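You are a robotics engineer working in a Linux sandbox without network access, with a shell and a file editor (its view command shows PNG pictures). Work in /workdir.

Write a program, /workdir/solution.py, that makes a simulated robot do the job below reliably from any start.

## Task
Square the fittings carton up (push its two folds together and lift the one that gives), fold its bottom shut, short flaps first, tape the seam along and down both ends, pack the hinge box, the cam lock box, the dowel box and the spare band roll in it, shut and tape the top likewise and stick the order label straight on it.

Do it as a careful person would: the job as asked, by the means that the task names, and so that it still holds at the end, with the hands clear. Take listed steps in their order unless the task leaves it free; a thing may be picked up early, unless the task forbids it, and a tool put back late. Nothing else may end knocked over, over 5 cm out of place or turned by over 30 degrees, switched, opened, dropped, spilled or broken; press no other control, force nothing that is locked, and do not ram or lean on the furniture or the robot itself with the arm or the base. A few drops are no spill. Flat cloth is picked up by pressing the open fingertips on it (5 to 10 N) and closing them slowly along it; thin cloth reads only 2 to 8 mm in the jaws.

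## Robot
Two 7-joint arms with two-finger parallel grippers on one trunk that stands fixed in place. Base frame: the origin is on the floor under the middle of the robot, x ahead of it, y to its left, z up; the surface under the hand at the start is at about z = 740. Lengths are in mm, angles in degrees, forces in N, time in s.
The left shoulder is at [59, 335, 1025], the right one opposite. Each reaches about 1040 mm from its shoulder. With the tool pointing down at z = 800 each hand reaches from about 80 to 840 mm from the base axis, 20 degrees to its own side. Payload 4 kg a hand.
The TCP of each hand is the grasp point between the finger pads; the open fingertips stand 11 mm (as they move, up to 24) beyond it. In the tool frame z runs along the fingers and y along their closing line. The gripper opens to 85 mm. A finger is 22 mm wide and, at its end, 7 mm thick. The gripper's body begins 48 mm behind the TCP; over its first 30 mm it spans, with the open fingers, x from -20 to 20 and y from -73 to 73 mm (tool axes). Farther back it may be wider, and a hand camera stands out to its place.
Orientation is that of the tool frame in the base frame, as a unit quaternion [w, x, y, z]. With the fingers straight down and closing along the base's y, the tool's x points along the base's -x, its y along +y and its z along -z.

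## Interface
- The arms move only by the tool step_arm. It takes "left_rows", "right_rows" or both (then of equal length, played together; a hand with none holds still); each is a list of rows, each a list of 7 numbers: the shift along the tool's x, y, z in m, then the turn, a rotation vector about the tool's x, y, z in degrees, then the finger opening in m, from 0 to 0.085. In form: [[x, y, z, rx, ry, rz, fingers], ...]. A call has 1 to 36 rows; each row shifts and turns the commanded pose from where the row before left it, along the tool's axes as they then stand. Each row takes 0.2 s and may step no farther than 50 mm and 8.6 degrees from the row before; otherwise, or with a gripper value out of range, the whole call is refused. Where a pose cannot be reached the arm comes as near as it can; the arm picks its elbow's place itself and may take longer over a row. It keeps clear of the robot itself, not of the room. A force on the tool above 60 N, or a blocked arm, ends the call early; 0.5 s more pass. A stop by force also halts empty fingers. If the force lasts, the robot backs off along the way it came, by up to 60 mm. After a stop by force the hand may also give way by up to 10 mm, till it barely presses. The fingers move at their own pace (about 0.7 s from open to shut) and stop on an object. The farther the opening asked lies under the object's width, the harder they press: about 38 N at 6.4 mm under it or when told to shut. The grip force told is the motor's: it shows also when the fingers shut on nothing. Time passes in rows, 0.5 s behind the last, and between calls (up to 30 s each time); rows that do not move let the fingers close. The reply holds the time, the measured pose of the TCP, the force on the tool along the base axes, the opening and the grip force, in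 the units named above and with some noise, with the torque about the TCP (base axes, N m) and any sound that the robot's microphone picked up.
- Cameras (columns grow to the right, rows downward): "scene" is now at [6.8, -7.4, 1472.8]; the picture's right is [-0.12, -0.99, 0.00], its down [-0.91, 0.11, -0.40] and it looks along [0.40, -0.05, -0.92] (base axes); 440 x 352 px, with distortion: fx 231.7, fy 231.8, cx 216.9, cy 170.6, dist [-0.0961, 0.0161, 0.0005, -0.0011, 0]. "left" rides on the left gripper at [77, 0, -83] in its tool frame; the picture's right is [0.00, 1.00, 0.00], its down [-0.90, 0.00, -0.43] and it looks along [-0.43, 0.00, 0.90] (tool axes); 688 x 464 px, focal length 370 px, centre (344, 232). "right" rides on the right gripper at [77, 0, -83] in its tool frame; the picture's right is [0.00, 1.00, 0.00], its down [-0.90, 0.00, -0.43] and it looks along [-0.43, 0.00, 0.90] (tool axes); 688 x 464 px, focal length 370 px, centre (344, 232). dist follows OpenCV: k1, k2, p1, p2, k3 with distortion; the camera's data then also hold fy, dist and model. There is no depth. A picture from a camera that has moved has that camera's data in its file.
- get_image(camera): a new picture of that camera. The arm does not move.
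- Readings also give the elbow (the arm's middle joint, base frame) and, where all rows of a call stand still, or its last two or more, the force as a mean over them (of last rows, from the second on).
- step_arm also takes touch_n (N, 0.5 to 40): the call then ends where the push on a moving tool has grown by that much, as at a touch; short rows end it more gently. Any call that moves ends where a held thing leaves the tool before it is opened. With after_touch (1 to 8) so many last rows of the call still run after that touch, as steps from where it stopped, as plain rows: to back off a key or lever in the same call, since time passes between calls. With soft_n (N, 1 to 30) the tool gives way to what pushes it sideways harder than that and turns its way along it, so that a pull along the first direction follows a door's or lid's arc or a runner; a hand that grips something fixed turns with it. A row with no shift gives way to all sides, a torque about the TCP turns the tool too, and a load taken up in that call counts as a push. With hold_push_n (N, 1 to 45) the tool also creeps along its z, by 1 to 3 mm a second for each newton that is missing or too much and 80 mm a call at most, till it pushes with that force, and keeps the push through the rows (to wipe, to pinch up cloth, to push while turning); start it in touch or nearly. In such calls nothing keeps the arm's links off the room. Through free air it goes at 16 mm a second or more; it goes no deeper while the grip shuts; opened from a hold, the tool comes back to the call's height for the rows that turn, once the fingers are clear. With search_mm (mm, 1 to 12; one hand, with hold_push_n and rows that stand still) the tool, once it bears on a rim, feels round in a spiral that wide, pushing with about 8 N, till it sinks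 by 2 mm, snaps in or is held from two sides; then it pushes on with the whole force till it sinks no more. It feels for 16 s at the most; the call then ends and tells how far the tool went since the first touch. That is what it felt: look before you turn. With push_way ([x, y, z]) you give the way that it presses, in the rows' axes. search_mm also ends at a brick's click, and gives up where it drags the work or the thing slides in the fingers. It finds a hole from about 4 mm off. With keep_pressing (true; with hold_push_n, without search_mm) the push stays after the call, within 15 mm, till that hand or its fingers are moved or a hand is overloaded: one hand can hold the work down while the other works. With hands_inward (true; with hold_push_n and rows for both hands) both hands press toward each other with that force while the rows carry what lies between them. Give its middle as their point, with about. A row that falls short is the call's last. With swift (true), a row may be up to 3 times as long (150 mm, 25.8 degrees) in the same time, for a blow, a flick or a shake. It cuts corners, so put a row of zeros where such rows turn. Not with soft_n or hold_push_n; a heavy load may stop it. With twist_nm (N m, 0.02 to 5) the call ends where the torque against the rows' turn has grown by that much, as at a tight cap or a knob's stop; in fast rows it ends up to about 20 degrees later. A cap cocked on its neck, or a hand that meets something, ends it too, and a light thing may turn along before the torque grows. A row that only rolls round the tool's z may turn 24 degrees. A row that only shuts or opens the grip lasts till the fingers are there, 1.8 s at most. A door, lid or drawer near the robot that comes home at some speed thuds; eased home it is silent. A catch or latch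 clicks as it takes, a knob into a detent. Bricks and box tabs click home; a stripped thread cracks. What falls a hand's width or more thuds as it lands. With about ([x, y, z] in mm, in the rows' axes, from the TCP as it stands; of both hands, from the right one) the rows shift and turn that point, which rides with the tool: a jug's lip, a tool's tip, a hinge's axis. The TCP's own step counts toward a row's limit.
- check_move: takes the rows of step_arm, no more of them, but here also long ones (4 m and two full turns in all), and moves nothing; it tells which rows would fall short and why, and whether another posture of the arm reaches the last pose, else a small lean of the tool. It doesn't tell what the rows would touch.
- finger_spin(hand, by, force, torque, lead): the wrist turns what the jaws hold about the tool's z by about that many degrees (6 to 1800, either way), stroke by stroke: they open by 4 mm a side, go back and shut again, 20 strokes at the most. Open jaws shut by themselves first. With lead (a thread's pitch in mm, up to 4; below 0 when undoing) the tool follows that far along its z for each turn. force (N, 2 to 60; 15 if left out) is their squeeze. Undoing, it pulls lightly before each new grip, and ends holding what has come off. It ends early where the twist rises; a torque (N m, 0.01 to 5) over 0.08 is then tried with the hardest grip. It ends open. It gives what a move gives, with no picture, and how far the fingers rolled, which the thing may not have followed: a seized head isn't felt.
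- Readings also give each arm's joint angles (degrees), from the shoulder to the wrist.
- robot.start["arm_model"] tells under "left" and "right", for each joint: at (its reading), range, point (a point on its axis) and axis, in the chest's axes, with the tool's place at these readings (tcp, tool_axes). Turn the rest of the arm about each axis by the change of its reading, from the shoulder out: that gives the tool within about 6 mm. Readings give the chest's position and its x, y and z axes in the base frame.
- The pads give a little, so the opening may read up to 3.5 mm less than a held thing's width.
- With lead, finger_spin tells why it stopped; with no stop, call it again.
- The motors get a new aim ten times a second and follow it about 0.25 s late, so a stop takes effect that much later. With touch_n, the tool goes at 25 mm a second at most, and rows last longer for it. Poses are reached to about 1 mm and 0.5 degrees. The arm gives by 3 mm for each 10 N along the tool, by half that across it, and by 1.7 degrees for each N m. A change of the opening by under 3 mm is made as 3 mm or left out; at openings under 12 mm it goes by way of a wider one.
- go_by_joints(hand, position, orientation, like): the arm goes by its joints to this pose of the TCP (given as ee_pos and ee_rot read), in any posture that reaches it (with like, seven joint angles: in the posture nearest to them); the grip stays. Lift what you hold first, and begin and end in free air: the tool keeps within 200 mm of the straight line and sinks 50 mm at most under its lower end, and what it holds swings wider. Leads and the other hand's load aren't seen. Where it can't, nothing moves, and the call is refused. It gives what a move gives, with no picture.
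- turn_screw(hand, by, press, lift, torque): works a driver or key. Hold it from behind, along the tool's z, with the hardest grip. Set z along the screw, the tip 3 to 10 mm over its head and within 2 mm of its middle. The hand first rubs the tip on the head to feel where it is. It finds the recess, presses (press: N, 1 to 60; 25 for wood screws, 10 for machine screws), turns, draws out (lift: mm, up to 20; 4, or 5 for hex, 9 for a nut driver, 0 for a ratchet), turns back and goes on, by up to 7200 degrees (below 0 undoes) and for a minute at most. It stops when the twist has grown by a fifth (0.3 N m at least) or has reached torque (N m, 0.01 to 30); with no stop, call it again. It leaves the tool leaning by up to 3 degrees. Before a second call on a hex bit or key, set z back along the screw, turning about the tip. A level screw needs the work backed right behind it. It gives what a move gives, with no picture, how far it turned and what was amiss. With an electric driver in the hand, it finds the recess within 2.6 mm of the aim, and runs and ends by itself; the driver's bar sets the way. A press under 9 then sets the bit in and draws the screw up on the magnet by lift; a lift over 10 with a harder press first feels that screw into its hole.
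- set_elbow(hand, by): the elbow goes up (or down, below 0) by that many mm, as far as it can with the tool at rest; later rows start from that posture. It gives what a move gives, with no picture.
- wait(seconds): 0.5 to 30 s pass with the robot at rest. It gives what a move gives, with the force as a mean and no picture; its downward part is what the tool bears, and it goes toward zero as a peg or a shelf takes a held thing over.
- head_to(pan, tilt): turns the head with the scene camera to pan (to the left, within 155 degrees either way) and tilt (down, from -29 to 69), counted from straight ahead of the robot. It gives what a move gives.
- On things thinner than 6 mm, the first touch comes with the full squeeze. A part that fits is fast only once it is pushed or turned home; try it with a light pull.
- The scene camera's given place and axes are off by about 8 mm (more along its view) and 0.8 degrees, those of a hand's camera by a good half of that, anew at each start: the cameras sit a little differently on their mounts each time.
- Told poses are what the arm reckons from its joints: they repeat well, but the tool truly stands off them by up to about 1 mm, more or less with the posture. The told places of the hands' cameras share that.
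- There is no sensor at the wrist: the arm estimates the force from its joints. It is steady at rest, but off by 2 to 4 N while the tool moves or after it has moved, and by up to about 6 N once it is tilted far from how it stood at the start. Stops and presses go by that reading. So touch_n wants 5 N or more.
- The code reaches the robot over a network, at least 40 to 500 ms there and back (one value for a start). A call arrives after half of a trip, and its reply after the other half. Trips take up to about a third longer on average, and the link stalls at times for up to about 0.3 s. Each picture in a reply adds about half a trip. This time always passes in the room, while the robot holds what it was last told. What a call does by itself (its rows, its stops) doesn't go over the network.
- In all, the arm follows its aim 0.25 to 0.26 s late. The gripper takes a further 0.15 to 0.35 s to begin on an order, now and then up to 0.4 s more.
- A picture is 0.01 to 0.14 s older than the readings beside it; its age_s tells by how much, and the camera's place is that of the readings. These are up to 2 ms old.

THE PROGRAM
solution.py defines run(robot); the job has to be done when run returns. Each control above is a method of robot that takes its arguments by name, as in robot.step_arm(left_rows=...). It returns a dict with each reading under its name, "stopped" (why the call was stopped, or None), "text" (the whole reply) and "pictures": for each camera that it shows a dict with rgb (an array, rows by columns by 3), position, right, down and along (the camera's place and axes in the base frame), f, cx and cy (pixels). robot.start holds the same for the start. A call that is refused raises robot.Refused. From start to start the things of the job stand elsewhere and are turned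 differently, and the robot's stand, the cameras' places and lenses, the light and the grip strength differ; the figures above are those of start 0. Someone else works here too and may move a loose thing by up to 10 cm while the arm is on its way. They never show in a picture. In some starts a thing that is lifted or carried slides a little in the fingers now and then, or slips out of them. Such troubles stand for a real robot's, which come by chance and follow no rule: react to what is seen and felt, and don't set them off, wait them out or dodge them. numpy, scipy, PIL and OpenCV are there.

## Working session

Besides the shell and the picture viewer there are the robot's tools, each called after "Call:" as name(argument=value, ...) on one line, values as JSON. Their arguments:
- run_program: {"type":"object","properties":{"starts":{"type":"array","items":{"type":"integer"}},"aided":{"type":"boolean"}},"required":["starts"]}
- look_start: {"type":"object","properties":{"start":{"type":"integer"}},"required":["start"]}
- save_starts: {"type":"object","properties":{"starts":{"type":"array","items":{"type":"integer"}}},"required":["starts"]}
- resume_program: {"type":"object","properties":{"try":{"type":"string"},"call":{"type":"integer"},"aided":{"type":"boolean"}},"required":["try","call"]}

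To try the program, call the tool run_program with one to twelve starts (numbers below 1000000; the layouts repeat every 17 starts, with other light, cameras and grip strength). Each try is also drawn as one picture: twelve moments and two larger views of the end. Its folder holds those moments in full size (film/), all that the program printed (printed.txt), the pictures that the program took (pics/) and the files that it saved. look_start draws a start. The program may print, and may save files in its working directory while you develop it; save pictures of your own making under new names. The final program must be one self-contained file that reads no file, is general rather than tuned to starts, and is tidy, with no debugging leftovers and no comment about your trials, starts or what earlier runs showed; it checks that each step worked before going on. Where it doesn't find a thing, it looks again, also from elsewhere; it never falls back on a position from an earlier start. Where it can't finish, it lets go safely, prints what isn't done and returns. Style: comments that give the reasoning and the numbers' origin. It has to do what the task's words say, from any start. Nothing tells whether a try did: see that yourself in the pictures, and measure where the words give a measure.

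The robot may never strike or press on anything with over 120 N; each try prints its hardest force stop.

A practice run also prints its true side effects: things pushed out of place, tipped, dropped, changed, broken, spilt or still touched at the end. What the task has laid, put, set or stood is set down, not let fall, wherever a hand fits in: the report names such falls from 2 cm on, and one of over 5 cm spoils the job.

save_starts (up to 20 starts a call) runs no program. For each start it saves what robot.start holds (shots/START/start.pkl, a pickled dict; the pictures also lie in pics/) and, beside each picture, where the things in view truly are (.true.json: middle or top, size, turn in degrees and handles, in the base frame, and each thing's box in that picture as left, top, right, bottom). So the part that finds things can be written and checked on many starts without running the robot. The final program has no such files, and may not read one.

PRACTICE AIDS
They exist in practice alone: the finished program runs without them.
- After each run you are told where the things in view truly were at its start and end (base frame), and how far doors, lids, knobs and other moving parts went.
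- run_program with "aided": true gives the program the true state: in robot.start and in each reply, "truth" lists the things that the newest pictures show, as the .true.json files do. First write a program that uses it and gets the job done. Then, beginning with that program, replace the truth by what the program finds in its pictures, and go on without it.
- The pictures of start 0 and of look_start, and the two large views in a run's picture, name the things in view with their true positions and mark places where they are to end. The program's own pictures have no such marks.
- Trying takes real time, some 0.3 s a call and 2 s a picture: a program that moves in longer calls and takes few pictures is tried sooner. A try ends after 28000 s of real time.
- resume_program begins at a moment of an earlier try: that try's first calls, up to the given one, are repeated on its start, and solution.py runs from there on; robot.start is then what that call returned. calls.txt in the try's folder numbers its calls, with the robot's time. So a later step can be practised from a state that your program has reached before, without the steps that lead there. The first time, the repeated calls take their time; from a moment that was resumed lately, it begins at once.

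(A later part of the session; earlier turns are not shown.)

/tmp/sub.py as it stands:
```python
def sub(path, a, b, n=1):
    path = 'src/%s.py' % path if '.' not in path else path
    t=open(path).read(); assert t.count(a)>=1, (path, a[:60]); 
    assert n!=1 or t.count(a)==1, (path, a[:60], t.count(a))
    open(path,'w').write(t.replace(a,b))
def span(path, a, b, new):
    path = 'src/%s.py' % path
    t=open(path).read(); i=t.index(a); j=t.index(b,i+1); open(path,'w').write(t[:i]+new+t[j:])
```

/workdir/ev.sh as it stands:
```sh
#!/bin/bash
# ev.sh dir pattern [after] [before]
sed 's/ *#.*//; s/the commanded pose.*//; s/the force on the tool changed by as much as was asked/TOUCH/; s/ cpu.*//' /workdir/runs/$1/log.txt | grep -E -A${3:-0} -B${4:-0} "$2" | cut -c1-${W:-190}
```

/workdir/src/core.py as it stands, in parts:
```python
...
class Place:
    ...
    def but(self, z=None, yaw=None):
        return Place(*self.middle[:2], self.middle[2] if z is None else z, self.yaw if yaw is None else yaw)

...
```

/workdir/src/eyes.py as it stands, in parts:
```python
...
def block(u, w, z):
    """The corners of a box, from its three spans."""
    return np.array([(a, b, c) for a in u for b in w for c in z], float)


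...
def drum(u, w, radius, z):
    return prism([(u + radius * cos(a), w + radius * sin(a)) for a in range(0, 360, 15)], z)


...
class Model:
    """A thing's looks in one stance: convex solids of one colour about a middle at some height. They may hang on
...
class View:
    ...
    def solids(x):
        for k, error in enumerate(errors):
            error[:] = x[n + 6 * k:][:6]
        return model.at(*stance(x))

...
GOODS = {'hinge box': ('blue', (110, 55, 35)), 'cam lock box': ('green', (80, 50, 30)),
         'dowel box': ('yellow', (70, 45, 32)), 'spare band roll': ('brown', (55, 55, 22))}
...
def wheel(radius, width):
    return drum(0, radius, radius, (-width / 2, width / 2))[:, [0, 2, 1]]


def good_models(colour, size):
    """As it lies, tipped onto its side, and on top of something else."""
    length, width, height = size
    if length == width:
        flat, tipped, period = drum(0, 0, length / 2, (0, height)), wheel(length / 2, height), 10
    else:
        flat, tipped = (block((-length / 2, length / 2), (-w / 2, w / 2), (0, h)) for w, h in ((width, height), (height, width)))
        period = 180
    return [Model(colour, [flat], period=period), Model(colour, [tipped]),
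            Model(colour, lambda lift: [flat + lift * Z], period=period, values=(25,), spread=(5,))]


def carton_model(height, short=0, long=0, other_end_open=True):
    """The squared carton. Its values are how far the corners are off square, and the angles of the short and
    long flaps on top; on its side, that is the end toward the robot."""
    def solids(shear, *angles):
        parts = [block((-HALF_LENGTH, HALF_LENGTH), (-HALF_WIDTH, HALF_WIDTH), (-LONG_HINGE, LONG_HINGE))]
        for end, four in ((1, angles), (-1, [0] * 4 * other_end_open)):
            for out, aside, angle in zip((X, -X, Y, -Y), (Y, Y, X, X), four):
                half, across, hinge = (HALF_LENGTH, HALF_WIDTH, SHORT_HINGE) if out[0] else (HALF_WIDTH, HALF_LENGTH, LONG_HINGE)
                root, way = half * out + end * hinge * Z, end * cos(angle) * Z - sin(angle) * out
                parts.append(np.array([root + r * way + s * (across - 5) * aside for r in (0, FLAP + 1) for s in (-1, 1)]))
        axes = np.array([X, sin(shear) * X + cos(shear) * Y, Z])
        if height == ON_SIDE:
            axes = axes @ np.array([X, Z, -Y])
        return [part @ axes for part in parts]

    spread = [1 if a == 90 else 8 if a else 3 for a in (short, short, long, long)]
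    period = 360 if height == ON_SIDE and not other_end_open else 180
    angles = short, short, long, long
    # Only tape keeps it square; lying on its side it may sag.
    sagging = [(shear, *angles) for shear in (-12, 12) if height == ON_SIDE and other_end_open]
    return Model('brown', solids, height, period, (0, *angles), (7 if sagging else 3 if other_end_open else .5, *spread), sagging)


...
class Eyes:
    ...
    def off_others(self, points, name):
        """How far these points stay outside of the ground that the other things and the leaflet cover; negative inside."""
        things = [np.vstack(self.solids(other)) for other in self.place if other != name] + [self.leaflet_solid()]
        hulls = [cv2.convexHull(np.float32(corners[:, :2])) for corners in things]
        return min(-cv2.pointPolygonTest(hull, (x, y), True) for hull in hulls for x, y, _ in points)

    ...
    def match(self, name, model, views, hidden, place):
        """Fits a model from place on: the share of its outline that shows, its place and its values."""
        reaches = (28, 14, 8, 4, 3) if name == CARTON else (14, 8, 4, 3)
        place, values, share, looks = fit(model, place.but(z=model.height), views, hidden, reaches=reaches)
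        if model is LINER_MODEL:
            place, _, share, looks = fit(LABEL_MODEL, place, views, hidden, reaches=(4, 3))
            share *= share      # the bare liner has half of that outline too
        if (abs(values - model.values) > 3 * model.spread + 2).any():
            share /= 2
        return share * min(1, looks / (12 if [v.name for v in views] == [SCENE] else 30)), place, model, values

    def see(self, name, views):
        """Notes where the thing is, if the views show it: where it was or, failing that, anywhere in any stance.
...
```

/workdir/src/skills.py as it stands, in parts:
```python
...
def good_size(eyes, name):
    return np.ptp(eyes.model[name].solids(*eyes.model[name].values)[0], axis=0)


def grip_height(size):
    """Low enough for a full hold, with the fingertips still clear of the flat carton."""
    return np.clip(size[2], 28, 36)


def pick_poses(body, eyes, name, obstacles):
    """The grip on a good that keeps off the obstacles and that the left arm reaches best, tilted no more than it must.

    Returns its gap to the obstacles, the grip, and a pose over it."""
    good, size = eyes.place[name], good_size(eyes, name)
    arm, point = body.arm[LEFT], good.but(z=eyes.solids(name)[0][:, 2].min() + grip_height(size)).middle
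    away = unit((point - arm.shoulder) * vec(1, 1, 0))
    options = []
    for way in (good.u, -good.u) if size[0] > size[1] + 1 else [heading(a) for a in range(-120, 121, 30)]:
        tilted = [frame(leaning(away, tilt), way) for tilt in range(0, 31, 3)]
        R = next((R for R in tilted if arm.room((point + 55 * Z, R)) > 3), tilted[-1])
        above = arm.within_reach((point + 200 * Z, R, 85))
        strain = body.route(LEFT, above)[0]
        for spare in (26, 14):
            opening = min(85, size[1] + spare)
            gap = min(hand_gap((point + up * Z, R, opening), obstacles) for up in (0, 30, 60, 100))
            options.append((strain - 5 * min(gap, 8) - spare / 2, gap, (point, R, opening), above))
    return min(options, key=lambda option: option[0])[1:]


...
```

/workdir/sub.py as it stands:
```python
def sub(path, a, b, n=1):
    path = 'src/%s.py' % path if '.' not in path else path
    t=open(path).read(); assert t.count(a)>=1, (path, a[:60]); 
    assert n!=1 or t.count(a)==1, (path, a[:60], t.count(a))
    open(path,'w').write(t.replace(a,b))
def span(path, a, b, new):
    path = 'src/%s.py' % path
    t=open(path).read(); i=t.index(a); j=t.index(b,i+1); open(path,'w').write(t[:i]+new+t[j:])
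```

```bash
cd /workdir && cat src/dbg.py
```

```text
# ---------------------------------------------------------------- debug layer
import sys, time, traceback, pickle
LOG = open('log.txt', 'w')
def log(*a):
    print(*[np.round(x, 1) if isinstance(x, (np.ndarray, float)) else x for x in a], file=LOG, flush=True)
TRUTH = {}
def ts(b):
    t = b.now.get('truth', [])
    if isinstance(t, dict): t = t['things']
    t = {x['name'].replace('fittings carton ', '').replace('fittings ', ''): x for x in t}
    TRUTH.clear(); TRUTH.update(t); c = t.get('carton')
    if not t: return ''
    o = '%d,%d,%d y%d t%d ' % (*c['centre'], c['yaw'], c['tilt']) if c else ''
    g = lambda n: '%d' % t[n]['now'] if n in t else '.'
    o += 'W ' + ' '.join(g(w + ' wall') for w in ('left', 'right', 'back'))
    for e in ('bottom', 'top'):
        o += ' ' + e[0].upper() + ' ' + ' '.join(g('%s %s flap' % (w, e)) for w in ('left', 'right', 'front', 'back'))
    return o
_call = Body.call
NCALL = [0]
F = lambda v: '[' + ' '.join('%.0f' % x for x in v) + ']'
def _where(depth=2):
    fr = sys._getframe(depth)
    while fr.f_code.co_name in ('move', 'shift', 'grip', 'fly', 'wait', '<lambda>', 'feel', 'approach', 'views_from', 'view', 'look', '<listcomp>', 'press', 'park'): fr = fr.f_back
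    return '%s:%d' % (fr.f_code.co_name, fr.f_lineno)
def _dbg_call(self, name, **kw):
    try:
        r = _call(self, name, **kw)
    except Refusal as e:
        log('REFUSED', _where(), str(e)[:300]); raise
    except Slipped as e:
        NCALL[0] += 1; log(NCALL[0], _where(), 'SLIPPED', self.now['stopped']); raise
    NCALL[0] += 1
    t = ts(self)
    if name != 'get_image':
        hs = [h for h in HANDS if h + '_rows' in kw or kw.get('hand') == h]
        log(NCALL[0], _where(), 'J' * (name == 'go_by_joints'), *['%s%s e%s F%s g%.0f/%.0f' % (h[0], F(self.pose(h)[0]), F(self.lag(h)), F(self.force(h)), self.opening(h), self.now[h + '_grip_force']) for h in hs],
            '|', t, *re.findall('heard:(.*)', r['text']), 'STOP ' + r['stopped'][:130] if r['stopped'] else '', '#', 't%d' % self.now['time_s'], *[F(self.joints(h)) for h in hs])
    return r
Body.call = _dbg_call
def _true_place(name):
    t = TRUTH.get({GUN: 'red tape gun'}.get(name, name))
    if not t: return None
    p = Place(*t['centre'], t['yaw'])
    if name == GUN: return Place(*p.at(-39, -18.4), p.yaw)
    if name == LABEL: return p.but(yaw=p.yaw + 90)
    if name == CARTON: return Place(*TRUTH['inside']['top'], p.yaw) if 'inside' in TRUTH else None
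    return p
def _overlay(tag, views, solids):
    ims = []
    for v in views:
        im = np.ascontiguousarray(np.clip(v.rgb * 140, 0, 255).astype(np.uint8)[..., ::-1])
        im[v.hidden > 0] = im[v.hidden > 0] * .8
        for s in solids:
            if v.local(s)[:, 2].min() > 5:
                cv2.polylines(im, [cv2.convexHull(np.int32(v.project(s) * 8))], True, (0, 255, 0), 1, cv2.LINE_AA, 3)
        ims.append(cv2.resize(im, (im.shape[1] * 464 // im.shape[0], 464)))
    cv2.imwrite('o%03d_%s.jpg' % (NCALL[0], tag), np.hstack(ims), [cv2.IMWRITE_JPEG_QUALITY, 80])
_see, _match, SHARES = Eyes.see, Eyes.match, []
def _dbg_match(self, *a):
    r = _match(self, *a); SHARES.append(r[0]); return r
def _dbg_see(self, name, views):
    SHARES.clear(); t0 = time.process_time(); last = self.place.get(name)
    ok = _see(self, name, views)
    p, t = self.place.get(name), _true_place(name)
    log('  see', name[:6], ok, '+'.join(v.name[0] for v in views), 'sh', F(100 * vec(*SHARES))[:40], *(['%s y%.1f' % (F(p.middle), p.yaw), 'form %d' % FORMS.index(self.model[name]) if name == CARTON else '', F(self.values[name]) if self.values[name] is not None and len(self.values[name]) else ''] if p else []),
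        'moved %s %.0f' % (F((p.middle - last.middle)[:2]), wrap(p.yaw - last.yaw, 180)) if last else '',
        'err %s %.1f' % (F((p.middle - t.middle)[:2]), wrap(p.yaw - t.yaw, 180)) if p and t else '', 'cpu %.1f' % (time.process_time() - t0))
    if name == CARTON or not ok or len(views) < 3:
        _overlay(name[:3] + ('' if ok else '_NO'), views, self.solids(name) if p else [])
    return ok
Eyes.see, Eyes.match = _dbg_see, _dbg_match
_fit = fit
def fit(model, place, views, hidden, *a, **k):
    r = _fit(model, place, views, hidden, *a, **k)
    who = sys._getframe(1).f_code.co_name
    if who in ('<listcomp>', 'slide', 'find_label', 'calibrate'):
        log('  fit', who, F(r[0].middle), r[0].yaw, r[1], r[2] * 100, r[3]); _overlay('fit', views, model.at(r[0], r[1]))
    return r
def _wrap(name):
    f = globals()[name]
    def g(*a, **k):
        r = f(*a, **k)
        log('  ->', name, *[(F(x.middle) + ' y%.0f' % x.yaw) if isinstance(x, Place) else x for x in (r if isinstance(r, tuple) else [r])]); return r
    globals()[name] = g
for _n in ('tape_seam', 'bare_seam', 'find_label', 'free_gun_spot', 'pick_gun_up', 'work_spots', 'squaring_place', 'gun_slide', 'label_spot'): _wrap(_n)
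_print = print
def _stage_print(*a, **k):
    _print(*a, **k)
    if 'file' not in k: _print('!!', *a, file=LOG, flush=True)
print = _stage_print
_gs = gun_slide
def gun_slide(eyes, otherwise):
    hand = RIGHT; r = _gs(eyes, otherwise); eyes.body.call('get_image', camera=SCENE) if TRUTH else 0; t = TRUTH.get('red tape gun')
    if t and t.get('handles'):
        p, R = eyes.body.pose(hand); c, h = (vec(*t['centre']) - p) @ R, (vec(*t['handles'][0]) - p) @ R
        log('  true gun: dx %.1f' % (c[0] - 39), 'z at centre %.1f' % (c[2] - 8), 'turn %.1f' % -math.degrees((c[2] - h[2]) / 93))
    return r
def _flat(x):
    if isinstance(x, Place): return ('P', *x.middle.tolist(), float(x.yaw))
    if isinstance(x, np.ndarray): return ('A', x.tolist())
    if isinstance(x, dict): return {k: _flat(v) for k, v in x.items()}
    if isinstance(x, (list, tuple)): return type(x)(_flat(v) for v in x)
    return x.item() if isinstance(x, np.generic) else x
def _unflat(x):
    if isinstance(x, tuple) and x and x[0] == 'P': return Place(*x[1:])
    if isinstance(x, tuple) and x and x[0] == 'A': return np.array(x[1])
    if isinstance(x, dict): return {k: _unflat(v) for k, v in x.items()}
    if isinstance(x, (list, tuple)): return type(x)(_unflat(v) for v in x)
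    return x
_sfg = Eyes.see_fallen_gun
def _dbg_sfg(self, views, near):
    SHARES.clear(); t0 = time.process_time(); ok = _sfg(self, views, near); t = TRUTH.get('red tape gun')
    log('  fallen', ok, 'near', F(near), 'sh', F(100 * vec(*sorted(SHARES)[::-1][:5])), *([F(self.place[GUN].middle), 'y%.0f' % wrap(self.place[GUN].yaw), F(self.model[GUN].values)] if ok else []),
        'true %s y%d t%s' % (F(t['centre']), t['yaw'], t.get('tilt')) if t else '', 'cpu %.1f' % (time.process_time() - t0))
    _overlay('fal' + ('' if ok else '_NO'), views, self.solids(GUN) if ok else [])
    return ok
Eyes.see_fallen_gun = _dbg_sfg
_lg = lift_gun
def lift_gun(body, eyes, hand, grasp):
    log('  lift', hand, grasp.quarter, grasp.pitch); _lg(body, eyes, hand, grasp)
def dump(job):
    e, b = job.eyes, job.body
    ids = {n: (FORMS.index(m) if n == CARTON else 0 if n == GUN else e.stances[n].index(m)) for n, m in e.model.items()}
    open('state%d.txt' % NCALL[0], 'w').write(repr(_flat(dict(job={k: v for k, v in vars(job).items() if k not in ('body', 'eyes', 'steps')}, ids=ids,
                     eyes={k: v for k, v in vars(e).items() if k not in ('body', 'stances', 'model', 'confirmed')},
                     aim=b.aim, carrying=b.carrying, width=b.width, wall=b.arm[RIGHT].wall, call=NCALL[0]))))
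STATE = None
def restore(job):
    s, e, b = _unflat(STATE), job.eyes, job.body
    vars(job).update(s['job']); vars(e).update(s['eyes']); NCALL[0] = s['call']
    for n, k in s['ids'].items(): e.model[n] = FORMS[k] if n == CARTON else e.stances[n][k]
    b.grasp = USUAL
    b.width = s.get('width', {h: b.opening(h) for h in s['carrying']}); e.level = e.level * np.ones(3)
    e.stances[CARTON] = [e.model[CARTON]]; e.confirmed = dict(e.model)
    b.carrying, b.arm[RIGHT].wall = s['carrying'], s['wall']
    b.aim = {h: (*b.pose(h), s['aim'][h][2]) for h in HANDS}
def run(robot):
    job = Job(robot)
    if STATE: restore(job)
    def logged(name, f):
        def g():
            log('==', job.stage(), name, 'call', NCALL[0]); dump(job); f()
        return g
    job.steps = [(n, logged(n, f)) for n, f in job.steps]
    try:
        job.run()
    except Exception:
        log(traceback.format_exc()); raise
    finally:
        log('table', job.eyes.front, job.eyes.right, job.eyes.left, job.eyes.leaflet, {k: np.round(v, 1).tolist() for k, v in job.eyes.error.items()})
```

```bash
cd /workdir && ls runs/056_start7 | head -20; ls runs/056_start7/pics | head; ls runs/056_start7/pics | wc -l; cat t9.py; for s in 7 8 0 4 15 9 10; do echo "== $s"; ./ev.sh 056_start$s "see spare" | head -6; done
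```

```text
calls.txt
film.png
log.txt
o007_car.jpg
o013_fit.jpg
o019_tap.jpg
o022_dow.jpg
o024_dow.jpg
o038_car.jpg
o042_car.jpg
o060_car.jpg
o064_car.jpg
o067_car.jpg
o076_car.jpg
o079_car.jpg
o088_car.jpg
o099_car.jpg
o102_car.jpg
o114_car.jpg
o117_car.jpg
0
from vt import *
import ut
def rect(f, g, z, flip=False):
    p=load(f); us=np.arange(-130,215,.4); ws=np.arange(95,-65,-.4)
    U,W=np.meshgrid(us,ws); P=g.put(np.stack([U,W*(-1 if flip else 1),np.full_like(U,z)],-1))
    uv=ut.proj(p,P).astype(np.float32); im=cv2.remap(p['rgb'],uv[...,0],uv[...,1],cv2.INTER_CUBIC); o=im.copy()
    for u in range(-120,215,20): cv2.line(o,(int((u+130)/.4),0),(int((u+130)/.4),999),(0,255,255),1); cv2.putText(im,str(u),(int((u+130)/.4),10),0,.35,(255,255,0))
    for w in range(-60,95,20): cv2.line(o,(0,int((95-w)/.4)),(999,int((95-w)/.4)),(0,255,255),1); cv2.putText(im,str(w),(0,int((95-w)/.4)),0,.35,(255,255,0))
    return cv2.addWeighted(im,.85,o,.15,0)
def setup(run, n):
    b=Body(Still(n)); e=Eyes(b)
    t=open(f'runs/{run}/log.txt').read().strip().split('\n')[-1]
    m=re.match(r'table (\S+) (\S+) (\S+) (\[.*\]) (\{.*)',t); e.front,e.right,e.left=map(int,m.groups()[:3]); e.leaflet=eval(m[4]); 
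    for k,v in eval(m[5]).items(): e.error[k][:]=v
    return b,e
def views(b,e,run,*ks):
    fs=[glob.glob(f'runs/{run}/pics/{k:03d}_*.png')[0] for k in ks]; out=[]
    for f in fs:
        if 'scene' not in f: put(b,f)
        out.append(mk(e,f))
    return out
if __name__=='__main__':
    b,e=setup('050_start6',6); vs=views(b,e,'050_start6',311,312,313); e.stances[GUN]=[UPSIDE_DOWN]; e.model[GUN]=UPSIDE_DOWN
    print(e.see(GUN,vs), e.place[GUN].middle, e.place[GUN].yaw); g=e.place[GUN]; g=Place(*g.at(30),g.yaw)
    a=rect('runs/050_start6/pics/312_right.png',g,58,True)
    b,e=setup('054_start2',2); vs=views(b,e,'054_start2',18); print(vs[0].file, e.see(GUN,vs)); c=rect(vs[0].file,e.place[GUN],55)
    from PIL import Image; Image.fromarray(np.vstack([a,c])).save('v/a.png')
== 7
  see spare  0.9 l+r+s sh [87 50 38 33 44 90] [851 285 740] y-20.2  [25]  err [-10 4] -76.2
--
  see spare  0.8 l+r+s sh [83] [851 285 740] y-49.3  [25] moved [-0 -0] -29 err [-10 4] 74.7
--
  see spare  0.6 l sh [63 65 67 29 22 36 17 34 69] [856 276 740] y-58.5  [24] moved [5 -9] -9 err [-5 -5] 65.5
--
== 8
  see spare  1.0 l+r+s sh [97 69 43 67 19 76] [452 198 740] y-0.1    err [0 -1] -42.1
--
  see spare  0.9 l sh [94] [451 199 740] y-0.7   moved [-1 1] -1 err [-1 0] -42.7
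--
  see spare  0.7 l sh [61 64 26 25 19 28 15 74 61] [457 199 740] y1.8  [11] moved [6 -0] 2 err [5 -0] -40.2
--
== 0
  see spare  0.9 l+r+s sh [93 59 45 33 56 83] [653 151 740] y-2.9    err [0 -1] -75.9
--
  see spare  0.9 l sh [94] [651 152 740] y1.1   moved [-2 1] 4 err [-2 -0] -71.9
--
  see spare  0.6 l sh [64 64 21 18 22 28 13 68 49] [651 151 740] y0.7   moved [-0 -0] -0 err [-2 -1] -72.3
--
== 4
  see spare  0.6 l+r+s sh [47 20 17 17 23 57] [651 555 740] y-6.8  [25]  err [0 -3] -20.8
--
  see spare  0.9 l+r+s sh [87] [651 556 740] y-7.1  [25] moved [-1 1] -0 err [-0 -2] -21.1
--
  see spare  0.7 l sh [74] [651 553 740] y-10.4  [24] moved [1 -4] -3 err [0 -5] -24.4
--
== 15
  see spare  0.6 l+r+s sh [43 25 25 33 33 60] [534 333 740] y12.4  [25]  err [7 -3] 14.4
--
  see spare  0.7 l sh [66 70 66 37 36 26 20 13 66] [532 336 740] y13.2  [24] moved [-1 3] 1 err [5 0] 15.2
--
  see spare  0.7 l sh [72 58 61 15 32 26 34 20 71] [531 337 740] y4.8  [10] moved [-2 0] -8 err [4 1] 6.8
--
== 9
  see spare  0.0 l+r+s sh [20 13 42 7 13 23]  
--
  see spare  0.0 l+r+s sh [27 41 49 33 27 23 30]  
--
  see spare  0.0 l+r+s sh [20 27 40 13 40 7 27]  
--
== 10
  see spare  0.8 l+r+s sh [80 58 58 43 18 73] [422 280 740] y3.5    err [-3 1] -31.5
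--
  see spare  0.7 l sh [66 64 18 23 29 36 33 64 64] [424 281 740] y3.0   moved [2 1] -1 err [-1 2] -32.0
--
  see spare  0.6 l sh [59 60 18 24 14 29 40 38 35] [424 281 740] y1.6   moved [0 -0] -1 err [-1 2] -33.4ls: cannot access 'runs/056_start7/pics': No such file or directory
ls: cannot access 'runs/056_start7/pics': No such file or directory
```

```bash
cd /workdir && ls runs/056_start{7,8,0,4,15,9,10,13}/o*spa* | head -60 | tr '\n' ' '; cat m.py
```

```text
runs/056_start0/o047_spa.jpg runs/056_start0/o049_spa.jpg runs/056_start0/o395_spa.jpg runs/056_start0/o397_spa.jpg runs/056_start0/o399_spa.jpg runs/056_start0/o413_spa_NO.jpg runs/056_start0/o421_spa.jpg runs/056_start0/o423_spa.jpg runs/056_start0/o434_spa_NO.jpg runs/056_start0/o442_spa.jpg runs/056_start0/o444_spa.jpg runs/056_start0/o455_spa_NO.jpg runs/056_start0/o462_spa.jpg runs/056_start0/o464_spa.jpg runs/056_start0/o475_spa_NO.jpg runs/056_start0/o483_spa.jpg runs/056_start0/o485_spa.jpg runs/056_start0/o496_spa_NO.jpg runs/056_start0/o503_spa.jpg runs/056_start0/o505_spa.jpg runs/056_start10/o338_spa.jpg runs/056_start10/o340_spa.jpg runs/056_start13/o384_spa.jpg runs/056_start13/o386_spa.jpg runs/056_start15/o023_spa.jpg runs/056_start15/o025_spa.jpg runs/056_start15/o039_spa.jpg runs/056_start15/o041_spa.jpg runs/056_start15/o403_spa.jpg runs/056_start15/o405_spa.jpg runs/056_start15/o421_spa.jpg runs/056_start15/o423_spa.jpg runs/056_start15/o441_spa.jpg runs/056_start15/o443_spa.jpg runs/056_start4/o322_spa.jpg runs/056_start4/o324_spa.jpg runs/056_start4/o340_spa.jpg runs/056_start4/o342_spa.jpg runs/056_start7/o351_spa.jpg runs/056_start7/o353_spa.jpg runs/056_start7/o369_spa.jpg runs/056_start7/o371_spa.jpg runs/056_start7/o373_spa.jpg runs/056_start7/o387_spa.jpg runs/056_start7/o389_spa.jpg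 runs/056_start7/o391_spa.jpg runs/056_start7/o405_spa.jpg runs/056_start7/o407_spa.jpg runs/056_start7/o421_spa.jpg runs/056_start7/o423_spa.jpg runs/056_start7/o439_spa.jpg runs/056_start7/o441_spa.jpg runs/056_start7/o443_spa.jpg runs/056_start8/o070_spa.jpg runs/056_start8/o072_spa.jpg runs/056_start8/o379_spa.jpg runs/056_start8/o381_spa.jpg runs/056_start8/o397_spa.jpg runs/056_start8/o399_spa.jpg runs/056_start8/o413_spa.jpg #!/usr/bin/env python3
# montage: m.py out cols scale [r] files...
import sys
from PIL import Image, ImageDraw
out,cols,sc=sys.argv[1],int(sys.argv[2]),float(sys.argv[3])
fs=sys.argv[4:]; r=False
if fs[0]=='r': r=True; fs=fs[1:]
ims=[Image.open(f).convert('RGB') for f in fs]
if r: ims=[i.rotate(180) if 'scene' not in f else i for i,f in zip(ims,fs)]
w=int(max(i.width for i in ims)*sc); h=int(max(i.height for i in ims)*sc)
W=Image.new('RGB',(w*min(cols,len(ims)),h*((len(ims)+cols-1)//cols)))
for k,(i,f) in enumerate(zip(ims,fs)):
    s=min(w/i.width,h/i.height)
    j=i.resize((int(i.width*s),int(i.height*s)),Image.LANCZOS)
    ImageDraw.Draw(j).text((3,3),f.split('/')[-1][:-4] if cols<9 else '',fill=(255,255,0))
    W.paste(j,(w*(k%cols),h*(k//cols)))
W.save('/workdir/v/'+out+'.png')
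```

```bash
cd /workdir && ./m.py a 3 .6 runs/056_start0/o047_spa.jpg runs/056_start0/o049_spa.jpg runs/056_start10/o338_spa.jpg runs/056_start10/o340_spa.jpg runs/056_start7/o351_spa.jpg runs/056_start15/o023_spa.jpg; ./ev.sh 056_start9 "see spare"
```

```text
  see spare  0.0 l+r+s sh [20 13 42 7 13 23]  
--
  see spare  0.0 l+r+s sh [27 41 49 33 27 23 30]  
--
  see spare  0.0 l+r+s sh [20 27 40 13 40 7 27]  
--
  see spare  0.8 l+r+s sh [79 37 36 25 51 75] [540 609 740] y-4.6    err [-1 1] -29.6
--
  see spare  0.8 l sh [76] [540 609 740] y-4.3   moved [0 0] 0 err [-1 1] -29.3
--
  see spare  0.6 l sh [59 60 21 18 27 24 40 39 34] [541 610 740] y-1.5   moved [0 1] 3 err [-0 2] -26.5
```

View /workdir/v/a.png

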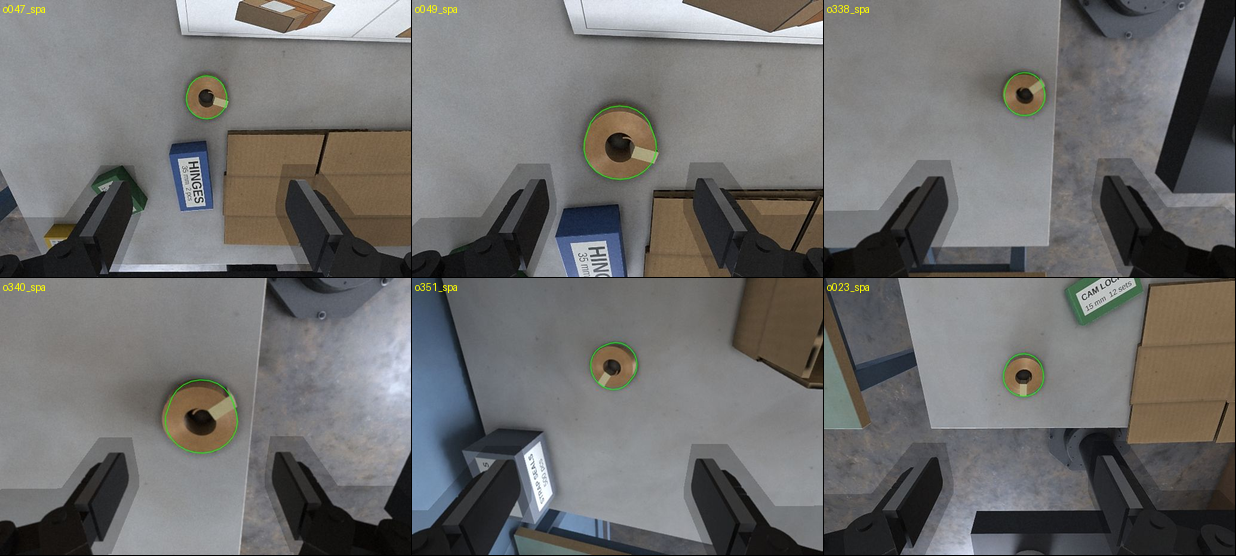

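```bash
cd /workdir && cat > ed.py <<'EOF'
from sub import *
# --- 1: the roll and the stacked stance
span('eyes', 'def good_models(', 'def carton_model(', '''def good_models(colour, size):
    """As it lies, tipped onto its side, and on top of something else. Of the roll, only the face has a clear colour."""
    length, width, height = size
    if length == width:
        flat, tipped, period = drum(0, 0, length / 2, (0, height)), wheel(length / 2, height), 10
        coloured = drum(0, 0, length / 2, (height,))
    else:
        flat, tipped = (block((-length / 2, length / 2), (-w / 2, w / 2), (0, h)) for w, h in ((width, height), (height, width)))
        coloured, period = flat, 180
    return [Model(colour, [coloured], period=period, extras=[flat]), Model(colour, [tipped], extras=[tipped]),
            Model(colour, lambda lift: [coloured + lift * Z], period=period, values=(25,), spread=(5,), extras=[flat + 25 * Z])]


''')
sub('eyes', '''            share /= 2
        return share * min''', '''            share /= 2
        if name in GOODS and len(values) and self.off_others([place.middle], name) > 10:
            share = 0       # there is nothing for it to lie on
        return share * min''')
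sub('skills', '''    return np.ptp(eyes.model[name].solids(*eyes.model[name].values)[0], axis=0)''', '''    return np.ptp(eyes.model[name].extras[0], axis=0)''')
sub('skills', '''good.but(z=eyes.solids(name)[0][:, 2].min() + grip_height(size)).middle''', '''good.but(z=eyes.solids(name)[0][:, 2].max() - size[2] + grip_height(size)).middle''')
EOF
python3 ed.py; grep -n "extras" src/*.py
```

```text
src/eyes.py:43:    def __init__(self, colour, solids, height=TABLE, period=180, values=(), spread=(), others=(), extras=()):
src/eyes.py:44:        self.colour, self.height, self.period, self.extras = colour, height, period, extras
src/eyes.py:280:    return [Model(colour, [coloured], period=period, extras=[flat]), Model(colour, [tipped], extras=[tipped]),
src/eyes.py:281:            Model(colour, lambda lift: [coloured + lift * Z], period=period, values=(25,), spread=(5,), extras=[flat + 25 * Z])]
src/eyes.py:320:GUN_MODEL = Model('orange', [ROLL, HANDLE], period=360, extras=[FREE_TAPE, NOSE])
src/eyes.py:329:                         values=stance, spread=(12, 12, 18), extras=self.turn([NOSE, PLATE], *stance))
src/eyes.py:347:                    extras=[block((6, 98), (-53, 53), (-75, 0))])
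src/eyes.py:383:        return self.model[name].at(place, self.values[name]) + [place.put(s) for s in self.model[name].extras]
src/skills.py:676:    return np.ptp(eyes.model[name].extras[0], axis=0)
```

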